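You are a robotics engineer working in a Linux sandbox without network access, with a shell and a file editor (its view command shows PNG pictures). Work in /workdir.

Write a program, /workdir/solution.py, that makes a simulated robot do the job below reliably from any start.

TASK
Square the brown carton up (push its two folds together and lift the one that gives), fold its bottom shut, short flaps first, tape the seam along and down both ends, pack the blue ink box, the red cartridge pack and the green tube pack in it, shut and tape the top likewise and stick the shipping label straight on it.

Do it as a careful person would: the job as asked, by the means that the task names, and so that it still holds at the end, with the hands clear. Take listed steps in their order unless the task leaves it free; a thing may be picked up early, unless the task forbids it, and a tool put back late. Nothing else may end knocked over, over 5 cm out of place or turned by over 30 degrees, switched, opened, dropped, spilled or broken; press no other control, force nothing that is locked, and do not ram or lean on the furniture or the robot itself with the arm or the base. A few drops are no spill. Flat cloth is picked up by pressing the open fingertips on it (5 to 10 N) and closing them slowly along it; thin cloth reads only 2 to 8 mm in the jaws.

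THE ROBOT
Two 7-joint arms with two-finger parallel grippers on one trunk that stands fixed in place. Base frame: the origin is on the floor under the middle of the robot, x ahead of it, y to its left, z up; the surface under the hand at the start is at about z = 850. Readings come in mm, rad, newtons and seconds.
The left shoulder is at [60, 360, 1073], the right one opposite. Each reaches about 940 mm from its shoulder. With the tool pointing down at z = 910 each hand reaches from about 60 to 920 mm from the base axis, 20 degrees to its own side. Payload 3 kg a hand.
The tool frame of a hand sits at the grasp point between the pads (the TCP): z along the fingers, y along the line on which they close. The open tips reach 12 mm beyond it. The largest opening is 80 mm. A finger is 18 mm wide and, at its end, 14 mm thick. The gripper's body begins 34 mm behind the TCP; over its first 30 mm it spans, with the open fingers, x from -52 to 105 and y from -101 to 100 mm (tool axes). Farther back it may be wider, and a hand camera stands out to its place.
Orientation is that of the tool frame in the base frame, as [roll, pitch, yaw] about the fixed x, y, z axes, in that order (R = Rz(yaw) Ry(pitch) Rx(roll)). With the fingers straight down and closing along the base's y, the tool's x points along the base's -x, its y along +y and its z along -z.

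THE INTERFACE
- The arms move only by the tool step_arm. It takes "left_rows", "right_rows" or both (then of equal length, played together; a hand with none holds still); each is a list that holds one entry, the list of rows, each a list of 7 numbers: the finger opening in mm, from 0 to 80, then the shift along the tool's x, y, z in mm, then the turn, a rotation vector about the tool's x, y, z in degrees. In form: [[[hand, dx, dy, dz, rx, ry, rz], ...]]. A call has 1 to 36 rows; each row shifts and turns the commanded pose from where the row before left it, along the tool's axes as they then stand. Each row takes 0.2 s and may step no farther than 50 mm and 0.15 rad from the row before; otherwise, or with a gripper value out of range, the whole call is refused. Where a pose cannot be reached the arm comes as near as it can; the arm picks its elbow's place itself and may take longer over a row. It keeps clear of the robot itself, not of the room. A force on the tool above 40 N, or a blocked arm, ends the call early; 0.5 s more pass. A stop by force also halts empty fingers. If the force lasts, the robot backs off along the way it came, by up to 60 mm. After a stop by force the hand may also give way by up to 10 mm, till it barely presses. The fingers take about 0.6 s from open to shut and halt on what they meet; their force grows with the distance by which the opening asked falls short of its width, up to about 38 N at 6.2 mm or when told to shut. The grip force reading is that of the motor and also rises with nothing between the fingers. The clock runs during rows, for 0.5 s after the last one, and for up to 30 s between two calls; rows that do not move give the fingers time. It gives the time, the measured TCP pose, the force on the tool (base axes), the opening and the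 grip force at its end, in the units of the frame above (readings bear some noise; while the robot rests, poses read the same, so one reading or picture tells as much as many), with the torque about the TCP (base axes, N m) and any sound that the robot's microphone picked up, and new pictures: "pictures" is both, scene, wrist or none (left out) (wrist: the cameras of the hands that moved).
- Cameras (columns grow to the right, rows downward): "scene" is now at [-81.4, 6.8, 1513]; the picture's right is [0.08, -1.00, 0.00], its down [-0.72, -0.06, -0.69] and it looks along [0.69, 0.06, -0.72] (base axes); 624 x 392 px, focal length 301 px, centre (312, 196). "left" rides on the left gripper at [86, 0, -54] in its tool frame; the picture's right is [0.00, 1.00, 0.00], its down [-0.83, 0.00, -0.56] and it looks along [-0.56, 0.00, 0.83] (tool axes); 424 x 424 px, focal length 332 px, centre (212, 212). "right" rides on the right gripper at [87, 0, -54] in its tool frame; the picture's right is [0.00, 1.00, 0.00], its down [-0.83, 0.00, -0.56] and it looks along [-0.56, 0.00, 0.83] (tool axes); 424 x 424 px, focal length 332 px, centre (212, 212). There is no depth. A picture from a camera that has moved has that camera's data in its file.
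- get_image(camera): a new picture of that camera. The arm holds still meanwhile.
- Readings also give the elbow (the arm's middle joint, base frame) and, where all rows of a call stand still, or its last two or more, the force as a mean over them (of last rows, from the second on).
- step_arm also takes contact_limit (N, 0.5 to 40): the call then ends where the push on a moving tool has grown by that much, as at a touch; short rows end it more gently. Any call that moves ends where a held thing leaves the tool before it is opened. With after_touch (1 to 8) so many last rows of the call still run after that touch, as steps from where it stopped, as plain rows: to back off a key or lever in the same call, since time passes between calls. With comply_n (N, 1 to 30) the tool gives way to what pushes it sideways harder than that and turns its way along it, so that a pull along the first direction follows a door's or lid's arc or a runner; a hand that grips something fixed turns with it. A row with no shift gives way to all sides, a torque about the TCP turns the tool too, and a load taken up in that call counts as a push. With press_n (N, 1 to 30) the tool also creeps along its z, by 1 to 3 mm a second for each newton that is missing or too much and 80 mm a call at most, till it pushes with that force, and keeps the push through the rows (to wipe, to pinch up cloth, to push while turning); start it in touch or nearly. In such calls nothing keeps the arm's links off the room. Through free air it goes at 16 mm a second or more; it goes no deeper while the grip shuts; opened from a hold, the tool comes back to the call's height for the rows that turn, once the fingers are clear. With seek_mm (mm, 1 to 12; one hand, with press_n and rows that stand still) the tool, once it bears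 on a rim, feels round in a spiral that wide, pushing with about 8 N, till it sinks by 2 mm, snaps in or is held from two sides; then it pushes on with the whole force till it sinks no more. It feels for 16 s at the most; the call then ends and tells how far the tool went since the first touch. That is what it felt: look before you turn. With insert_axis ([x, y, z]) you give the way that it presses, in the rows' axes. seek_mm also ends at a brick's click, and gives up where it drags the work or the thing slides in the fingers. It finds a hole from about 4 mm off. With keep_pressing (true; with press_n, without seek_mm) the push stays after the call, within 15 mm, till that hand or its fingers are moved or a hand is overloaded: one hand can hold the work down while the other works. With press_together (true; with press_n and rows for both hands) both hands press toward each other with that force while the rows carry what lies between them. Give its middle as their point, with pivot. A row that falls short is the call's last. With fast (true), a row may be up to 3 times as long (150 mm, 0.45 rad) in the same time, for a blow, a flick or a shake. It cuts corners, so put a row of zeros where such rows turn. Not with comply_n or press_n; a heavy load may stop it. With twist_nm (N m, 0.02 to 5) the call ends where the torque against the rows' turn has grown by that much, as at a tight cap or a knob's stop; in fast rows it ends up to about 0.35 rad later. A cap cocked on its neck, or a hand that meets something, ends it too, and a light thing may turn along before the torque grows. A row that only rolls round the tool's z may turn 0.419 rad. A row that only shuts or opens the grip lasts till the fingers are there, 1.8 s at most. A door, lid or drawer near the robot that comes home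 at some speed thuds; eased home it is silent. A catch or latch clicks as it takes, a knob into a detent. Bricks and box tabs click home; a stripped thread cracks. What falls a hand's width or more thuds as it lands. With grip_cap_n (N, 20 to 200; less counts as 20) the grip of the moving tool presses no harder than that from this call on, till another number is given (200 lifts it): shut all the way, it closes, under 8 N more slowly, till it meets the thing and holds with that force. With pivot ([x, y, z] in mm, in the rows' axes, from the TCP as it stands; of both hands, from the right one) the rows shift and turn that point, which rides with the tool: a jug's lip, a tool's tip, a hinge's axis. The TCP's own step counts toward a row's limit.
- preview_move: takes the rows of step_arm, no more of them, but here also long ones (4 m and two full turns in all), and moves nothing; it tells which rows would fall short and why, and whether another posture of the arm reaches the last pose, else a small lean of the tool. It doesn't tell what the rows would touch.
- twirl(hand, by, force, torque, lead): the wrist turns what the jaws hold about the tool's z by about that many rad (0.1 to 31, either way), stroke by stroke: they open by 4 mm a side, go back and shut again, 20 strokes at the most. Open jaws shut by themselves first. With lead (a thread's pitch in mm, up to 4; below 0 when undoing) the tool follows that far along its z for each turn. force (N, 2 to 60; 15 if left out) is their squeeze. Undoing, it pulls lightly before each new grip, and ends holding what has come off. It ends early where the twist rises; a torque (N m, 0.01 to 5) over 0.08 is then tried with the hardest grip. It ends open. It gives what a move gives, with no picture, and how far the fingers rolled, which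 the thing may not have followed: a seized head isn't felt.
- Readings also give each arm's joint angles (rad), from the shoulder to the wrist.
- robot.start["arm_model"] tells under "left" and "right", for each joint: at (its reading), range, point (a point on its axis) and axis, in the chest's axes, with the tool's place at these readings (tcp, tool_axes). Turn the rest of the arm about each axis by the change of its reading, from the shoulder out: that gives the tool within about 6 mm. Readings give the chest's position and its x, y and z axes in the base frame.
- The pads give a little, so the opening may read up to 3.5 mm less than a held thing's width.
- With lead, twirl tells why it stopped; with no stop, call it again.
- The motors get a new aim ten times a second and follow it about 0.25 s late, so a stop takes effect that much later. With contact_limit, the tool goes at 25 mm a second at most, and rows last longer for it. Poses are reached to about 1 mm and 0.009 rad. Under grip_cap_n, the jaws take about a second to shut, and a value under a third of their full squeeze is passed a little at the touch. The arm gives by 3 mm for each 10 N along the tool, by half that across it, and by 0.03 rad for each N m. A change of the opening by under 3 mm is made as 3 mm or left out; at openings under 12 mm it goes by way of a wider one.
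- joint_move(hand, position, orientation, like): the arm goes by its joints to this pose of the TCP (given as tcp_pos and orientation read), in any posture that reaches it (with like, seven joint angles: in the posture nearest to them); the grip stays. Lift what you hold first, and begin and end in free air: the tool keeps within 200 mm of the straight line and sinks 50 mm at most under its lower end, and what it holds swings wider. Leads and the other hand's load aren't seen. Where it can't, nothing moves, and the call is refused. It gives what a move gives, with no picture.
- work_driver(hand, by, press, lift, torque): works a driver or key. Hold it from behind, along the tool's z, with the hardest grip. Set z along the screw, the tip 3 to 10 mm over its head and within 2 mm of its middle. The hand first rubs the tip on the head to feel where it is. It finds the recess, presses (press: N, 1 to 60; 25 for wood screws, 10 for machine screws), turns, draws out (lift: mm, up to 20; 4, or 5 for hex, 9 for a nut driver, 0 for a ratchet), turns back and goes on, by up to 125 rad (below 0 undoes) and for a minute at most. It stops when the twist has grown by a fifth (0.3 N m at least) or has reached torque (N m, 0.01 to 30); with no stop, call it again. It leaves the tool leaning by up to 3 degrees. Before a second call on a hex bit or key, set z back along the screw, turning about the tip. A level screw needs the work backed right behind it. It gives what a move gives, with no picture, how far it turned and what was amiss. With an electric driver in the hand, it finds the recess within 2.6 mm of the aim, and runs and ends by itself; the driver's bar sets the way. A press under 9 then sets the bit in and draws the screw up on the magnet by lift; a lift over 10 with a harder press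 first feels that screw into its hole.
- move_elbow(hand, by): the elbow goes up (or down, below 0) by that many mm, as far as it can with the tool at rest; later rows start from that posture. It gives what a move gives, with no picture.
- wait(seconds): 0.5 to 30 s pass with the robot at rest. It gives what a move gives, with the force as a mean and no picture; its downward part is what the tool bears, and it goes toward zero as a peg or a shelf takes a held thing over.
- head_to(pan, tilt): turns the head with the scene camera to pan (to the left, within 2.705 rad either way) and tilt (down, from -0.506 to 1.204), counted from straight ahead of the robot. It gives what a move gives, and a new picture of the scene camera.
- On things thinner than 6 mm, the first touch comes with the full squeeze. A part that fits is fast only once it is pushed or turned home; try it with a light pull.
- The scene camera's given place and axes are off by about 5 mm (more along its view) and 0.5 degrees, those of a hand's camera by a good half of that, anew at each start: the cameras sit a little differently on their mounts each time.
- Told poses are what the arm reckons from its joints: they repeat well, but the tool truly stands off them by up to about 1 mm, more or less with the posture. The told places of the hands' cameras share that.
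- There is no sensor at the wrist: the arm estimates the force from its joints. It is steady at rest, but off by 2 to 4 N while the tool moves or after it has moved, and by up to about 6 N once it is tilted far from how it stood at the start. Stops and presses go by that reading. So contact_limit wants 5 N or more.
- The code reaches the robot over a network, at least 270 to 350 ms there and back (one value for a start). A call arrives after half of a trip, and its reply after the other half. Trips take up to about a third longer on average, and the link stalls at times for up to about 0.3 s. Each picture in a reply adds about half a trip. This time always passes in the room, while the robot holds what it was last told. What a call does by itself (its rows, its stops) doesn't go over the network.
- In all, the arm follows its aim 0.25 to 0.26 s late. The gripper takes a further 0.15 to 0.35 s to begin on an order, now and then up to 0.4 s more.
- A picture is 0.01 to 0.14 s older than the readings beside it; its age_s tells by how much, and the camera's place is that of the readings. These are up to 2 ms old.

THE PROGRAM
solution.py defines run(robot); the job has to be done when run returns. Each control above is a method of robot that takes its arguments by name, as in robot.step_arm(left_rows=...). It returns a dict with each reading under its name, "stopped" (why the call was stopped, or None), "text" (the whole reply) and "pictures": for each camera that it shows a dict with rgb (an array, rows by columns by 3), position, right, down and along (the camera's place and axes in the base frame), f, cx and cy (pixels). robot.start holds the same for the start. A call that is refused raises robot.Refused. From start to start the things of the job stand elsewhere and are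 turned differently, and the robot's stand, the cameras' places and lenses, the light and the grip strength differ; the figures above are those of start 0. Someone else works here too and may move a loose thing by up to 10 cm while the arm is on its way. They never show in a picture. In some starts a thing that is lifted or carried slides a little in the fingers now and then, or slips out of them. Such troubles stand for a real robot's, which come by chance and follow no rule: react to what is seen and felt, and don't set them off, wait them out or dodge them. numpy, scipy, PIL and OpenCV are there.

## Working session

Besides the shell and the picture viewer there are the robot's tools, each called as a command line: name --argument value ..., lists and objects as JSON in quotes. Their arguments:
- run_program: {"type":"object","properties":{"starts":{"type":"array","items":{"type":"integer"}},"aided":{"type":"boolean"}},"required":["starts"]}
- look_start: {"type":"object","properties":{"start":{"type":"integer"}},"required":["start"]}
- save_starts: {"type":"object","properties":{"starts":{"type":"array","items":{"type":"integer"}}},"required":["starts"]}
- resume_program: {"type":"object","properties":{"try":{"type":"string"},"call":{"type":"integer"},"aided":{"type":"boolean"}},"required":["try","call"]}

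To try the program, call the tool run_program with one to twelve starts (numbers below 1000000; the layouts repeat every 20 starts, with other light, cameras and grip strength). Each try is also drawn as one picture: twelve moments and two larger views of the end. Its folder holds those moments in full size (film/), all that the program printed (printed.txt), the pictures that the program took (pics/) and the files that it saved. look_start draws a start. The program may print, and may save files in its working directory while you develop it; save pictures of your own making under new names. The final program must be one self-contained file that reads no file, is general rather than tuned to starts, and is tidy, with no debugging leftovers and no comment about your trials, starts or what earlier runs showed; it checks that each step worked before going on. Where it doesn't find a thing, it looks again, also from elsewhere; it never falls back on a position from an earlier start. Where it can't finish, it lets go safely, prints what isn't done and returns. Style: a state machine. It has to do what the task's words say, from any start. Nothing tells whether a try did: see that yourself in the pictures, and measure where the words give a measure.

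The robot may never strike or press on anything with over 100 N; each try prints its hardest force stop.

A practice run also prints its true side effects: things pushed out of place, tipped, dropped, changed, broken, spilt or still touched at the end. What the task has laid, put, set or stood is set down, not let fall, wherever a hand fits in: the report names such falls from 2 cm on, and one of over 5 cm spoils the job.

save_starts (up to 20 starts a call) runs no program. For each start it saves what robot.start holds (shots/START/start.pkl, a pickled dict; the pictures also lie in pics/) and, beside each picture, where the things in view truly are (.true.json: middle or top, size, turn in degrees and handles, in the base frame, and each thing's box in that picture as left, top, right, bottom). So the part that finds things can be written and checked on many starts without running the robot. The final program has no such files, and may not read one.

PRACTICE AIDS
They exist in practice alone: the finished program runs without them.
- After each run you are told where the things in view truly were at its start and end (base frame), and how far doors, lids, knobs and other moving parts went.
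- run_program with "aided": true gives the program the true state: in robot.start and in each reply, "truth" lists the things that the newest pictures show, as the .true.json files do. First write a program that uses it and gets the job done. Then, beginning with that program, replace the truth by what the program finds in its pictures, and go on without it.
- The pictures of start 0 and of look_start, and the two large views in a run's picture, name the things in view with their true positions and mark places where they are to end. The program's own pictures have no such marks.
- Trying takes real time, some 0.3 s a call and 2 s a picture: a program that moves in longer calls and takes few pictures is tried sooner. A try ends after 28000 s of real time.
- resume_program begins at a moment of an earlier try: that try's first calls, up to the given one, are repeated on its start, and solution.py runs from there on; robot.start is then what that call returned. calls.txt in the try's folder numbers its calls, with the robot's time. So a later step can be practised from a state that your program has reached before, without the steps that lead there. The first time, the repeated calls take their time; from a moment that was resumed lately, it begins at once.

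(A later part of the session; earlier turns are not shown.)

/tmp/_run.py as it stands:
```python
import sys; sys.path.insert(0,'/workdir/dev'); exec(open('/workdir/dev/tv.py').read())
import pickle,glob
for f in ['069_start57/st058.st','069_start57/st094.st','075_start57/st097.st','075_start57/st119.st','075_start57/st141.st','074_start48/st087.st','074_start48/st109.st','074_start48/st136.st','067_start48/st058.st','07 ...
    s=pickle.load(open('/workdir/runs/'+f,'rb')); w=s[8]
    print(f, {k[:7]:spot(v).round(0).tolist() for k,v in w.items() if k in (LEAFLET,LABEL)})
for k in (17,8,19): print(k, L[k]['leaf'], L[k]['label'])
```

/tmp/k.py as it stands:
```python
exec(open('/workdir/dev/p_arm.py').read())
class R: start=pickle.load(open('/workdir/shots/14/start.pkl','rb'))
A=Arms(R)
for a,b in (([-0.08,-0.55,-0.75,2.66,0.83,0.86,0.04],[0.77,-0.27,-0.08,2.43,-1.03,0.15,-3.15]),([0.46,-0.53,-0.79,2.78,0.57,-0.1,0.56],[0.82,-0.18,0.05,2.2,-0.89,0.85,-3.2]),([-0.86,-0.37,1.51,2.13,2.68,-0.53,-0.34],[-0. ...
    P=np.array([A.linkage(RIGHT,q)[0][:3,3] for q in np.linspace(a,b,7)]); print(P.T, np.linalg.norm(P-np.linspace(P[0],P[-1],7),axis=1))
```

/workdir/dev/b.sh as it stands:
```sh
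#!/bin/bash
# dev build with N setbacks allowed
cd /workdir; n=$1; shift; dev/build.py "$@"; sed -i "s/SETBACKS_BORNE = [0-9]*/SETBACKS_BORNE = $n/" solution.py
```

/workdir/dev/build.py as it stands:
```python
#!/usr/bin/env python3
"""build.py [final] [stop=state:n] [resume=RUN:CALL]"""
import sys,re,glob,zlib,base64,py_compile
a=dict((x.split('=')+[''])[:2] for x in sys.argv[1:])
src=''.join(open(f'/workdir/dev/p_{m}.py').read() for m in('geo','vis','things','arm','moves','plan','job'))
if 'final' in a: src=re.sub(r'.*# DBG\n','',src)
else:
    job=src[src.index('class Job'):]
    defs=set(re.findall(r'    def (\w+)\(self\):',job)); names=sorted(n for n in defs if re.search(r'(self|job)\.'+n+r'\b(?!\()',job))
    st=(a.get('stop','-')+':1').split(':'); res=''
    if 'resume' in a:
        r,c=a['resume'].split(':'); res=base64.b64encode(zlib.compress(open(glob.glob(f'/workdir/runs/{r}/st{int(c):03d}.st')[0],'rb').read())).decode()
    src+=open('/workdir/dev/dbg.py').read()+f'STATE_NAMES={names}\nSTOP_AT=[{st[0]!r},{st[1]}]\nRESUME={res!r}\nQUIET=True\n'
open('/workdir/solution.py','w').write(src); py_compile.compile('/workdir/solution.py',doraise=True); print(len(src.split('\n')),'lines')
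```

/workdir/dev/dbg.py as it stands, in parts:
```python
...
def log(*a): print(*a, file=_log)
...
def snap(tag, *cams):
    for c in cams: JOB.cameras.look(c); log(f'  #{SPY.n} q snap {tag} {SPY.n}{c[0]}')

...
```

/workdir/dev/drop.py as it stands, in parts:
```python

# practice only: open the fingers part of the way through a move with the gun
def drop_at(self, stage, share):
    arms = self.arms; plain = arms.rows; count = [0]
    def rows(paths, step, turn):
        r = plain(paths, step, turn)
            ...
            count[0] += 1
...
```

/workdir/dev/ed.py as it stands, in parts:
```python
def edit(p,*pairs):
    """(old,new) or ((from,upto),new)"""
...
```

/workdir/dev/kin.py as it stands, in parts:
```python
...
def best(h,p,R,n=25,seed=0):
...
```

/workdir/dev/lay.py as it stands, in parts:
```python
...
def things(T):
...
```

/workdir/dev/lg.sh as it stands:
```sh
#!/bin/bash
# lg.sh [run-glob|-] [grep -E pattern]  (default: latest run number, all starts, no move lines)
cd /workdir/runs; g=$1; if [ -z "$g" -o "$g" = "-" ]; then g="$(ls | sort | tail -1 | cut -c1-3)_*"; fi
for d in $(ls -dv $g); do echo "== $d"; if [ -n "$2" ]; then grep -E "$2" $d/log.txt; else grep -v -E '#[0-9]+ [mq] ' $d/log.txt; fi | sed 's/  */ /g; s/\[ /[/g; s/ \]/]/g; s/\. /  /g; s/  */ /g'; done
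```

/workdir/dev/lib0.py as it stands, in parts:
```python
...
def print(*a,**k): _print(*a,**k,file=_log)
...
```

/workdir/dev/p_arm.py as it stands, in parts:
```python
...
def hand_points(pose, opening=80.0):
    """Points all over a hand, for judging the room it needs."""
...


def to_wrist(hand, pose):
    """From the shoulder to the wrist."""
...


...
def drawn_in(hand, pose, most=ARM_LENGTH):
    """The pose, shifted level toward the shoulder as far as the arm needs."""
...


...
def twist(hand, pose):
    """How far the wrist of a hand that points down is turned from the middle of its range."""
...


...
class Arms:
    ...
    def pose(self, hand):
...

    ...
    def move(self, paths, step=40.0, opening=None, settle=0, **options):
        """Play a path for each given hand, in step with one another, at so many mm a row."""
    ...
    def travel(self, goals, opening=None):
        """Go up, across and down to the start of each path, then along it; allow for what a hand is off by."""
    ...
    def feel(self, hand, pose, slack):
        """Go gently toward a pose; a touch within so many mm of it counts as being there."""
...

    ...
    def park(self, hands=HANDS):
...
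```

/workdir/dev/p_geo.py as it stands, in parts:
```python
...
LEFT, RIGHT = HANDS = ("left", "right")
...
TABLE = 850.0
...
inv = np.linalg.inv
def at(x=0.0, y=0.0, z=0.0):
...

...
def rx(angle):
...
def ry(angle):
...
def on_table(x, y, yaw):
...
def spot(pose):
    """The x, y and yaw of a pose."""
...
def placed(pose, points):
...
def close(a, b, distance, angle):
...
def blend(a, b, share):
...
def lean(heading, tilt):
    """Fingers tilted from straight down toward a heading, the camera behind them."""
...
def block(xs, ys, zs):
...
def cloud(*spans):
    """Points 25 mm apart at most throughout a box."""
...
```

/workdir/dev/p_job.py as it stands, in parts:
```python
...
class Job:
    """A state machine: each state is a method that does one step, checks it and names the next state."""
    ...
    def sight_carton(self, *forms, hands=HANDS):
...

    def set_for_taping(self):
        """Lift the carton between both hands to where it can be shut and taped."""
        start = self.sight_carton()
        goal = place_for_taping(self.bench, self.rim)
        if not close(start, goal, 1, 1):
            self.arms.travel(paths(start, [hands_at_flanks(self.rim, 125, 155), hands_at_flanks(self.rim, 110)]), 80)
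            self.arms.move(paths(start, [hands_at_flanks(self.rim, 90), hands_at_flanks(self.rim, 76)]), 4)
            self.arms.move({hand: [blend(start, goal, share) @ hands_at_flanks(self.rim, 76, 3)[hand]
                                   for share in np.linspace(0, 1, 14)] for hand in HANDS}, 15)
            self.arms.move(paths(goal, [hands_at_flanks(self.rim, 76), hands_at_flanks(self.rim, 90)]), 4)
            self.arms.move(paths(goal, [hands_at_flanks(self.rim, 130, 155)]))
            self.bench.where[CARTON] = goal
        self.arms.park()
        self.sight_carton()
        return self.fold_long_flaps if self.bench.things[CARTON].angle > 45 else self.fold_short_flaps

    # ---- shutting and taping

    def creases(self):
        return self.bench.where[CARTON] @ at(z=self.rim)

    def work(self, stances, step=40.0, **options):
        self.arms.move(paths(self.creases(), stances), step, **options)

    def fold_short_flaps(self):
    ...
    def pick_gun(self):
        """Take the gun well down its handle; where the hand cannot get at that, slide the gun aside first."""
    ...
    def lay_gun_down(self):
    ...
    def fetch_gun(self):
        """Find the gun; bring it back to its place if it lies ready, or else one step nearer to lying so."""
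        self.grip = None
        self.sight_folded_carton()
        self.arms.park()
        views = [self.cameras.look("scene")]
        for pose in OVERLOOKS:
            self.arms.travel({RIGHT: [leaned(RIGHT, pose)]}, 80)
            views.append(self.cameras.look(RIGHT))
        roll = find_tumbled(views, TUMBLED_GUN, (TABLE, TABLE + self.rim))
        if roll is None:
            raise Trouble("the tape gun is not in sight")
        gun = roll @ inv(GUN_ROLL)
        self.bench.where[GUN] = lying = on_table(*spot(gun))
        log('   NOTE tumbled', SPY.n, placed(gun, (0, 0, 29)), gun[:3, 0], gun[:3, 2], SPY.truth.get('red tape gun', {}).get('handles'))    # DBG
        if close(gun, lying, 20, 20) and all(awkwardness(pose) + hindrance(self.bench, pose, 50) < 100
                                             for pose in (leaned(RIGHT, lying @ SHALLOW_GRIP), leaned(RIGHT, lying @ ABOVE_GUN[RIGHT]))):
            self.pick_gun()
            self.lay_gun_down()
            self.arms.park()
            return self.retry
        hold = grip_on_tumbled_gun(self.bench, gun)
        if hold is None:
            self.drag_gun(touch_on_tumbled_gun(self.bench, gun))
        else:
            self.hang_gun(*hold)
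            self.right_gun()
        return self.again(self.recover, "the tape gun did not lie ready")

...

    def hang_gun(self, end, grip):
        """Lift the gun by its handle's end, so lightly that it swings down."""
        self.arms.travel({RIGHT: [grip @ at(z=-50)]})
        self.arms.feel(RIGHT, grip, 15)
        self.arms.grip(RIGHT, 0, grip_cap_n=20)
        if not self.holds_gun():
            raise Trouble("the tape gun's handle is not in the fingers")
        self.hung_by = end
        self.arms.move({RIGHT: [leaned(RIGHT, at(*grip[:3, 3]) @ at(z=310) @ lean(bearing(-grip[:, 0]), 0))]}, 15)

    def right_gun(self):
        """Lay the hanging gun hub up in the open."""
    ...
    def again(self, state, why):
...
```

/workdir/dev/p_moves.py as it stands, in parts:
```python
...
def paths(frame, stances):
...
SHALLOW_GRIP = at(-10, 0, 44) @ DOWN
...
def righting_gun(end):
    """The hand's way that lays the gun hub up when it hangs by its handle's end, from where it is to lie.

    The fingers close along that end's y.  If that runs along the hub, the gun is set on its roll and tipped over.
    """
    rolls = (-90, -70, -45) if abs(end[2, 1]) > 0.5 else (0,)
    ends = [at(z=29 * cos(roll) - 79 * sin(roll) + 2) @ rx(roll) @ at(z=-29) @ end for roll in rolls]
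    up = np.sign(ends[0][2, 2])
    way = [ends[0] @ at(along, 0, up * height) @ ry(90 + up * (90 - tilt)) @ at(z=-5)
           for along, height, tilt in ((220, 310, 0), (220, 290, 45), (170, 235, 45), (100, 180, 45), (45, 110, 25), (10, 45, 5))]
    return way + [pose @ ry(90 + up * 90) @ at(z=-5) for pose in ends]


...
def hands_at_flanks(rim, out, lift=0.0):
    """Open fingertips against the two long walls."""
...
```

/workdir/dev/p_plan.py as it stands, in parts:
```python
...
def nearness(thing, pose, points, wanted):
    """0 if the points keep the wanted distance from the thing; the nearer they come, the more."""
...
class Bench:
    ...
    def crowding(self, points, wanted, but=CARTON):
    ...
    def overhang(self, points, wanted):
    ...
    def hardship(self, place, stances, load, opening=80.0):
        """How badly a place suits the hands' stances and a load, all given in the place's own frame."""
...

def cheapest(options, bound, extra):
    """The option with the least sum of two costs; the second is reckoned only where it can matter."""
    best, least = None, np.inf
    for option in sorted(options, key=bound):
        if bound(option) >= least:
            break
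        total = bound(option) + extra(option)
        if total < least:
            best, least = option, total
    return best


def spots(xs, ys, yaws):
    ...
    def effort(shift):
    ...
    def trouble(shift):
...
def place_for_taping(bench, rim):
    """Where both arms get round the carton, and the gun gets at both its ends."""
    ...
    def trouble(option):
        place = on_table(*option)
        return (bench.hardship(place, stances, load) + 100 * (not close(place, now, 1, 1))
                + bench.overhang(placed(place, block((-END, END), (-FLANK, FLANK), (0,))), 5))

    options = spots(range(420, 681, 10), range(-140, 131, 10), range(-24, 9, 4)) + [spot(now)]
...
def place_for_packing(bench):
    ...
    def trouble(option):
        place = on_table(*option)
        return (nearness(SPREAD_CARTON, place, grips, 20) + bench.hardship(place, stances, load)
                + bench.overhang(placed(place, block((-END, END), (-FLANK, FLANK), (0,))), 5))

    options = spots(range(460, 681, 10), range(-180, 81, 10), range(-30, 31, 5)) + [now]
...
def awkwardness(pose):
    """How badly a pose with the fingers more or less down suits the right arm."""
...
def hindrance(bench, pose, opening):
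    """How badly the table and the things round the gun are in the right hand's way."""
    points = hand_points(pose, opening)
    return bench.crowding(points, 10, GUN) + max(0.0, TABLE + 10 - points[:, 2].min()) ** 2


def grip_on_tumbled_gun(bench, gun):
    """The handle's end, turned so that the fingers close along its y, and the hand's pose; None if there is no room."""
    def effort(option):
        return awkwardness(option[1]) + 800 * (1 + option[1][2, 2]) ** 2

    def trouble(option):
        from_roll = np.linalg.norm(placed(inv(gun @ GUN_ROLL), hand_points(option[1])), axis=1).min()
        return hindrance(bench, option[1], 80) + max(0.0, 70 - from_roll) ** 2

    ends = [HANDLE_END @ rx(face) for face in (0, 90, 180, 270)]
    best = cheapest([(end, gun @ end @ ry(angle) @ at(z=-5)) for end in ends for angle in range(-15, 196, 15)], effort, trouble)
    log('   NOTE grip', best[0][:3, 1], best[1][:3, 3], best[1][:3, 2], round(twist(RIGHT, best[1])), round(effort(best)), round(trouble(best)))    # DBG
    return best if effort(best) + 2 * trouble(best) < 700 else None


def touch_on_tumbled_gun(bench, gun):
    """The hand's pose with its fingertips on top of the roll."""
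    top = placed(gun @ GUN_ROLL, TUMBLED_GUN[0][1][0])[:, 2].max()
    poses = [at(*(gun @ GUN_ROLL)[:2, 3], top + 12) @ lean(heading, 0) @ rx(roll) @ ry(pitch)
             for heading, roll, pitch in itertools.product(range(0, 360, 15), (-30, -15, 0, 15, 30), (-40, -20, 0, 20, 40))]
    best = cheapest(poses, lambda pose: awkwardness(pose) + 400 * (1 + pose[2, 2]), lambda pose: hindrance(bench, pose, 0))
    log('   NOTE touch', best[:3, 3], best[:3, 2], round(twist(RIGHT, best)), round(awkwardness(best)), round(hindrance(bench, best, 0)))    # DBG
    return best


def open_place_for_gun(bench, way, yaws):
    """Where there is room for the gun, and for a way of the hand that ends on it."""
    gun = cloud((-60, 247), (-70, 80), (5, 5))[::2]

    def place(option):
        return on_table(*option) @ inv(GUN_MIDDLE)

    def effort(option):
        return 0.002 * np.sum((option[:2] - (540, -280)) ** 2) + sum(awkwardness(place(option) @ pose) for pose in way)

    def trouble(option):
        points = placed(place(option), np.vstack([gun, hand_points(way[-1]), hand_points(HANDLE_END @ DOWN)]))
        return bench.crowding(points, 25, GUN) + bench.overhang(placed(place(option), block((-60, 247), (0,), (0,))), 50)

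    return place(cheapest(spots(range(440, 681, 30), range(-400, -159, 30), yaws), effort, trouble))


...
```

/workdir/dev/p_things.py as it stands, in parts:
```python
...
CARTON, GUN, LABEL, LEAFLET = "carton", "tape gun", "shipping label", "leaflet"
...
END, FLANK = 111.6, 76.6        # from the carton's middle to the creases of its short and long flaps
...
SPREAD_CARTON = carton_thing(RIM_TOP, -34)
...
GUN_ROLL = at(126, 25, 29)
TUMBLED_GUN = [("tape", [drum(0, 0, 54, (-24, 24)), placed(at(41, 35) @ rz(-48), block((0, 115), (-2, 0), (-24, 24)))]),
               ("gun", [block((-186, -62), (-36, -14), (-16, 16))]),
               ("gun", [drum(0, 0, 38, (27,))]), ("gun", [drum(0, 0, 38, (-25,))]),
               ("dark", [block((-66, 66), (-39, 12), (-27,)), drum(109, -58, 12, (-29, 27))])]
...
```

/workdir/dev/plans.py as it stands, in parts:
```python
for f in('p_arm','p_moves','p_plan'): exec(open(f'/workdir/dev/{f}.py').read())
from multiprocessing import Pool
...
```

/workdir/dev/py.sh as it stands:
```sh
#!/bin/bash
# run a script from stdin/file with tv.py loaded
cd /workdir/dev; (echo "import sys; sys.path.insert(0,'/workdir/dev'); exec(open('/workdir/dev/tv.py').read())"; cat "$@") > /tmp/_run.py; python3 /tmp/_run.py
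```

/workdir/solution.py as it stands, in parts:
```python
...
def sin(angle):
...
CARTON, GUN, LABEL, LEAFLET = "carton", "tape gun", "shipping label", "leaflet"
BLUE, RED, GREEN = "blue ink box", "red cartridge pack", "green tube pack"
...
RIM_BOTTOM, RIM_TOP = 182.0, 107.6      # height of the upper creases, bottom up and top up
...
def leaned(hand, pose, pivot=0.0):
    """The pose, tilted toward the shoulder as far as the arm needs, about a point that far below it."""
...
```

```bash
cd /workdir; cat > /tmp/ed1.py <<'EOF'
import sys; sys.path.insert(0,'/workdir/dev'); from ed import edit
edit('p_job.py',
 (('    def set_for_taping','    # ---- shutting'),
'''    def carry_carton(self, goal):
        """Lift the carton between both hands and set it down there."""
        start = self.bench.where[CARTON]
        if not close(start, goal, 1, 1):
            self.arms.travel(paths(start, [hands_at_flanks(self.rim, 125, 155), hands_at_flanks(self.rim, 110)]), 80)
            self.arms.move(paths(start, [hands_at_flanks(self.rim, 90), hands_at_flanks(self.rim, 76)]), 4)
            self.arms.move({hand: [blend(start, goal, share) @ hands_at_flanks(self.rim, 76, 3)[hand]
                                   for share in np.linspace(0, 1, 14)] for hand in HANDS}, 15)
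            self.arms.move(paths(goal, [hands_at_flanks(self.rim, 76), hands_at_flanks(self.rim, 90)]), 4)
            self.arms.move(paths(goal, [hands_at_flanks(self.rim, 130, 155)]))
            self.bench.where[CARTON] = goal
        self.arms.park()

    def set_for_taping(self):
        self.sight_carton()
        self.carry_carton(place_for_taping(self.bench, self.rim))
        self.sight_carton()
        return self.fold_long_flaps if self.bench.things[CARTON].angle > 45 else self.fold_short_flaps

'''),
 (('        hold = grip_on_tumbled_gun','    def hang_gun'),
'''        if hold := grip_on_tumbled_gun(self.bench, gun):
            self.hang_gun(*hold)
            self.right_gun()
        elif way := drag_of_tumbled_gun(self.bench, gun):
            self.drag_gun(way)
        else:
            self.arms.park()
            self.carry_carton(place_aside(self.bench, self.rim))
        return self.again(self.recover, "the tape gun did not lie ready")

    def drag_gun(self, way):
        """Slide the gun into the open under the fingertips."""
        self.arms.travel({RIGHT: [at(z=15) @ way[0]]}, 0)
        self.arms.feel(RIGHT, at(z=-20) @ way[0], 28)
        pressing = at(z=(self.arms.aim[RIGHT] - way[0])[2, 3] - 4)
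        self.arms.move({RIGHT: [drawn_in(RIGHT, pressing @ pose) for pose in way]}, 10, settle=1)
        snap('hang', 'scene')    # DBG

'''))
edit('p_plan.py',
 ('''

def cheapest(''','''
    def unfitness(self, place, stances, load):
        """The hardship of a place, and how far the standing carton would overhang the table there."""
        return self.hardship(place, stances, load) + self.overhang(placed(place, block((-END, END), (-FLANK, FLANK), (0,))), 5)


def cheapest('''),
 ('''        return (bench.hardship(place, stances, load) + 100 * (not close(place, now, 1, 1))
                + bench.overhang(placed(place, block((-END, END), (-FLANK, FLANK), (0,))), 5))
''','''        return bench.unfitness(place, stances, load) + 100 * (not close(place, now, 1, 1))
'''),
 ('''        return (nearness(SPREAD_CARTON, place, grips, 20) + bench.hardship(place, stances, load)
                + bench.overhang(placed(place, block((-END, END), (-FLANK, FLANK), (0,))), 5))
''','''        return bench.unfitness(place, stances, load) + nearness(SPREAD_CARTON, place, grips, 20)
'''),
 ('''    points = hand_points(pose, opening)
    return bench.crowding(points, 10, GUN) + max(0.0, TABLE + 10 - points[:, 2].min()) ** 2
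''','''    points = hand_points(pose, opening)
    forearm = placed(pose, (0, 0, -207)) - 0.1 * to_wrist(RIGHT, pose) - (0, 0, 60)
    return bench.crowding(points, 10, GUN) + bench.crowding([forearm], 100, GUN) + max(0.0, TABLE + 10 - points[:, 2].min()) ** 2
'''),
 ('''effort(best) + 2 * trouble(best) < 700 else None''','''awkwardness(best[1]) + trouble(best) < 300 else None'''),
 (('def touch_on_tumbled_gun','def open_place_for_gun'),
'''def drag_of_tumbled_gun(bench, gun):
    """The hand's way into the open with its fingertips on top of the roll; None if there is no room."""
    lying = on_table(*spot(gun))
    top = placed(gun @ GUN_ROLL, TUMBLED_GUN[0][1][0])[:, 2].max()
    poses = [at(*(gun @ GUN_ROLL)[:2, 3], top + 12) @ lean(heading, 0) @ rx(roll) @ ry(pitch)
             for heading, roll, pitch in itertools.product(range(0, 360, 15), range(-30, 31, 15), range(-40, 41, 20))]
    touch = cheapest(poses, lambda pose: awkwardness(pose) + 400 * (1 + pose[2, 2]), lambda pose: hindrance(bench, pose, 0))
    x, y, _ = spot(open_place_for_gun(bench, [inv(lying) @ touch], [spot(gun)[2]])) - spot(lying)
    way = [shift @ touch for shift in (at(), at(0, y / 3), at(0, 2 * y / 3), at(0, y), at(x, y))]
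    log('   NOTE touch', touch[:3, 3], touch[:3, 2], round(twist(RIGHT, touch)), [round(awkwardness(pose) + hindrance(bench, pose, 0)) for pose in way])    # DBG
    return way if max(awkwardness(pose) + hindrance(bench, pose, 0) for pose in way) < 300 else None


def place_aside(bench, rim):
    """Where the carton is well out of the gun's way."""
    stances, load = [hands_at_flanks(rim, 92)], cloud((-END, END), (-FLANK, FLANK), (0, 50))
    roll = placed(bench.where[GUN] @ GUN_ROLL, (0, 0, 0))
    return on_table(*cheapest(
        spots(range(400, 681, 10), range(-60, 131, 10), (-15, 0, 15)),
        lambda s: 0.02 * nearness(bench.things[CARTON], on_table(*s), [roll, roll - (60, 30, 0)], 250),
        lambda s: bench.unfitness(on_table(*s), stances, load)))


'''))
EOF
python3 /tmp/ed1.py && dev/b.sh 6 resume=069_start57:94 stop=inspect_seam:1
```

```text
1744 lines
```

resume_program --try "069_start57" --call 94 --aided true

```text
start 57: the program ran to its end; ended at 512 s after 106 calls; force stops 0; side effects: none; picture: runs/077_start57/film.png
truly, at the start (base frame, mm): blue ink box middle [341.0, 212.0, 872.0], turned -86.0 degrees; brown carton inside top [350.0, 18.0, 928.0], turned -100.0 degrees; red cartridge pack middle [438.0, 224.0, 867.0], turned -15.0 degrees; green tube pack middle [584.0, 219.0, 863.0], turned -6.0 degrees; shipping label middle [556.0, -546.0, 925.0], turned -91.0 degrees; carton leaflet middle [818.0, -46.0, 983.0], turned -90.0 degrees; red tape gun middle [582.0, -391.0, 879.0], turned 4.0 degrees; brown carton back top flap middle [461.0, -154.0, 861.0], turned to 0.0 degrees (shut 90.0, open 0.0); brown carton left top flap middle [489.0, 30.0, 858.0], turned to 0.0 degrees (shut 90.0, open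 0.0); brown carton left wall middle [403.0, 44.0, 858.0], turned to 2.0 degrees (shut 90.0, open 0.0); brown carton back wall middle [371.0, -138.0, 861.0], turned to 178.0 degrees (shut 90.0, open 0.0)
truly, at the end (base frame, mm): brown carton middle [380.0, 15.0, 979.0], turned -165.0 degrees; blue ink box middle [341.0, 212.0, 872.0], turned -86.0 degrees; red cartridge pack middle [438.0, 224.0, 867.0], turned -15.0 degrees; green tube pack middle [584.0, 219.0, 863.0], turned -6.0 degrees; shipping label middle [556.0, -546.0, 925.0], turned -91.0 degrees; brown carton back bottom flap middle [412.0, -105.0, 1057.0], turned to 50.3 degrees (shut 90.0, open 0.0); brown carton back wall middle [420.0, -134.0, 979.0], turned to 90.1 degrees (shut 90.0, open 0.0); label feeder middle [582.0, -547.0, 887.0], turned -91.0 degrees; red tape gun middle [583.0, -391.0, 879.0], turned 5.0 degrees; brown carton right bottom flap middle [329.0, -78.0, 1030.0], turned to 87.0 degrees (shut 90.0, open 0.0); brown carton right wall middle [292.0, -88.0, 979.0], turned to 89.9 degrees (shut 90.0, open 0.0); brown carton left bottom flap middle [471.0, -40.0, 1030.0], turned to 87.0 degrees (shut 90.0, open 0.0); brown carton back top flap middle [420.0, -134.0, 888.0], turned to -0.2 degrees (shut 90.0, open 0.0); brown carton front bottom flap middle [388.0, -13.0, 1057.0], turned to 50.3 degrees (shut 90.0, open 0.0)
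truly, parts that move: brown carton back top flap turns from 90 (shut) to 0 (open) degrees: 0 at the start, -0.2 to 0 on the way, -0.2 at the end; brown carton left top flap turns from 90 (shut) to 0 (open) degrees: 0 at the start, 0 to 3.7 on the way, 3.7 at the end; brown carton left wall turns from 90 (shut) to 0 (open) degrees: 2 at the start, 2 to 89.9 on the way, 89.9 at the end; brown carton back wall turns from 90 (shut) to 0 (open) degrees: 178 at the start, 90.1 to 178 on the way, 90.1 at the end; brown carton front bottom flap turns from 90 (shut) to 0 (open) degrees: 51.3 at the start, 50.3 to 51.3 on the way, 50.3 at the end; brown carton right bottom flap turns from 90 (shut) to 0 (open) degrees: 87.2 at the start, 87 to 87.2 on the way, 87 at the end; brown carton right wall turns from 90 (shut) to 0 (open) degrees: 89.7 at the start, 89.7 to 89.9 on the way, 89.9 at the end; brown carton back bottom flap turns from 90 (shut) to 0 (open) degrees: 51.6 at the start, 50.3 to 51.6 on the way, 50.3 at the end
Could not yet shut and tape its bottom: the tape gun did not lie ready.
Could not yet shut and tape its bottom: the tape gun did not lie ready.
Could not yet shut and tape its bottom: stopped in row 33 (right hand): the held thing left the tool; the commanded pose is now the measured one.
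```

```bash
cd /workdir && dev/lg.sh - | grep -v -E 'heard: rip|sight carton' | cut -c1-160 | head -40; cat > /tmp/a.py <<'EOF'
import pickle,glob
for f in sorted(glob.glob('/workdir/runs/077*/st*.st')):
    s=pickle.load(open(f,'rb')); w=s[8]
    print(f[-8:], {k[:7]:spot(v).round(0).tolist() for k,v in w.items() if k in (LEAFLET,CARTON)})
EOF
dev/py.sh /tmp/a.py
```

```text
== 077_start57
RECOVER #94 t226
FETCH_GUN #97 t228
 NOTE tumbled 109 [718.1 159.2 866.1] [-0.3 -0.9 0.1] [0.1 0.1 1.] None
 NOTE grip [0 -1 0.] [732.7 197.5 865.8] [-0 0.1 -1.] -14 7776 10138
 NOTE touch [697.8 33.2 923.9] [-0.2 0.7 -0.7] -87 [1771, 21, 4, 0, 0]
AGAIN the tape gun did not lie ready
RECOVER #117 t292
FETCH_GUN #120 t295
 NOTE tumbled 132 [669.8 160.5 878.1] [0.1 -1 0.] [-0 0 1.] [[666.0, 162.0, 879.0]]
 NOTE grip [0 -1 0.] [667.5 201.2 882.4] [-0 0.2 -1.] 8 868 539
 NOTE touch [701.9 36.1 916.5] [0 0.3 -1.] -73 [0, 0, 0, 0, 0]
 #134 T stopped in row 4 (right hand): the force on the tool changed by as much as was asked; the commanded pose now lies on the row's line, as far along as the
AGAIN the tape gun did not lie ready
RECOVER #137 t352
FETCH_GUN #142 t360
 NOTE tumbled 154 [581.7 -221.3 887.1] [0.1 -1 -0.1] [0 -0.1 1.] [[582.0, -218.0, 879.0]]
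 NOTE grip [0 -1 0.] [577.8 -180.2 896.4] [-0 0.1 -1.] 34 0 0
 #161 T stopped in row 33 (right hand): the held thing left the tool; the commanded pose is now the measured one
TROUBLE fetch_gun stopped in row 33 (right hand): the held thing left the tool; the commanded pose is now the measured one
 S bw=90 bbf=50 rw=90 rbf=87 ltf=4 lbf=87 lw=90 ftf=1 
AGAIN stopped in row 33 (right hand): the held thing left the tool; the commanded pose is now the measured one
RECOVER #162 t426
FETCH_GUN #167 t437
 NOTE tumbled 179 [443.3 -283.2 883.5] [1 -0 -0.1] [0.1 -0.1 1.] [[440.0, -285.0, 879.0]]
 #182 sight tape gun [440.3 -284.8 -1.8] err [0.3 0.2 0.2] fit [80] 0.0 
 place_for_gun [440.3 -284.8 -1.8] 0.0s
 #191 sight tape gun [489.6 -385.7 4.6] err [0.6 0.3 -0.4] fit [81] 0.0 
 #198 sight tape gun [492.4 -415.1 4.5] err [0.4 -0.1 -0.5] fit [81] 0.0 
INSPECT_SEAM #200 t512
END #200 t512
st094.st {'carton': [532.0, 31.0, -7.0], 'leaflet': [747.0, -46.0, -0.0]}
st097.st {'carton': [532.0, 31.0, -7.0], 'leaflet': [747.0, -46.0, -0.0]}
st117.st {'carton': [400.0, -60.0, 15.0], 'leaflet': [747.0, -46.0, -0.0]}
st120.st {'carton': [400.0, -60.0, 15.0], 'leaflet': [747.0, -46.0, -0.0]}
st137.st {'carton': [398.0, -60.0, 15.0], 'leaflet': [747.0, -46.0, -0.0]}
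st142.st {'carton': [398.0, -60.0, 15.0], 'leaflet': [747.0, -46.0, -0.0]}
st162.st {'carton': [398.0, -59.0, 15.0], 'leaflet': [747.0, -46.0, -0.0]}
st167.st {'carton': [398.0, -59.0, 15.0], 'leaflet': [747.0, -46.0, -0.0]}
st200.st {'carton': [399.0, -59.0, 15.0], 'leaflet': [747.0, -46.0, -0.0]}
```

```bash
cd /workdir; cat > /tmp/ed1.py <<'EOF'
import sys; sys.path.insert(0,'/workdir/dev'); from ed import edit
edit('p_job.py',
 (('        if close(gun, lying, 20, 20) and all(','        if hold :='),
'''        if close(gun, lying, 20, 20):
            gun = lying
            handle = leaned(RIGHT, gun @ SHALLOW_GRIP)
            if awkwardness(handle) + hindrance(self.bench, handle, 50) < 100:
                self.pick_gun()
                self.lay_gun_down()
                self.arms.park()
                return self.retry
'''))
edit('p_plan.py',('range(-60, 131, 10), (-15, 0, 15)','range(-10, 131, 10), (-15, 0, 15)'),('ry(angle) @ at(z=-5))','ry(angle) @ at(z=-2))'))
edit('p_moves.py',('(90 - tilt)) @ at(z=-5)','(90 - tilt))'),('ry(90 + up * 90) @ at(z=-5)','ry(90 + up * 90)'),('sin(roll) + 2)','sin(roll) + 5)'))
EOF
python3 /tmp/ed1.py; cat > dev/drops.py <<'EOF'

# practice only: whole job with one deliberate release of the gun, chosen by layout
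def _hook(name):
    plain = getattr(Job, name)
    def g(self):
        plan = self.__dict__.get('plan')
        if plan and plan[0] == (self.rim == RIM_TOP) and plan[1] == name:
            self.plan = None; drop_at(self, *plan[2:])
        return plain(self)
    g.__name__ = name; setattr(Job, name, g)
for _n in ('take_gun', 'tape', 'return_gun'): _hook(_n)
_look = Job.look_around
def look_around(self):
    r = _look(self)
    if 'plan' not in self.__dict__:
        p = np.r_[spot(self.bench.where[BLUE])[:2], spot(self.bench.where[RED])[:2], spot(self.bench.where[LABEL])[:2]]
        k = min(KEYS, key=lambda k: np.abs(p - KEYS[k]).sum()); self.plan = PLANS.get(k); log('NOTE layout', k, self.plan)
    return r
Job.look_around = look_around
EOF
cat > dev/ds.sh <<'EOF'
#!/bin/bash
# ds.sh "{layout:(top,state,stage,share),...}" [build args]
cd /workdir; p=$1; shift; dev/build.py "$@"; cat dev/drop.py dev/drops.py >> solution.py; echo "PLANS = $p" >> solution.py
echo "print('KEYS =',{k:[float(x) for n in ('blue','red','label') for x in L[k].get(n,(0,0))[:2]] for k in range(20)})" > /tmp/k.py; dev/py.sh /tmp/k.py >> solution.py; python3 -m py_compile solution.py
EOF
chmod +x dev/ds.sh
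dev/ds.sh "{0:(0,'take_gun',2,0.6),4:(1,'take_gun',3,0.6),5:(1,'return_gun',1,0.5),1:(0,'return_gun',2,0.3),6:(1,'tape',1,0.5)}"; tail -1 solution.py | cut -c1-400
```

```text
1746 lines
KEYS = {0: [320.0, 234.0, 424.0, 131.0, 925.0, -390.0], 1: [444.0, 206.0, 683.0, 176.0, 575.0, -490.0], 2: [498.0, 349.0, 495.0, 196.0, 603.0, -513.0], 3: [702.0, 375.0, 567.0, 374.0, 575.0, -490.0], 4: [341.0, 117.0, 451.0, 256.0, 956.0, -352.0], 5: [512.0, 299.0, 706.0, 225.0, 588.0, -520.0], 6: [422.0, 240.0, 542.0, 350.0, 609.0, -518.0], 7: [440.0, 215.0, 581.0, 192.0, 495.0, -496.0], 8: [592.
```

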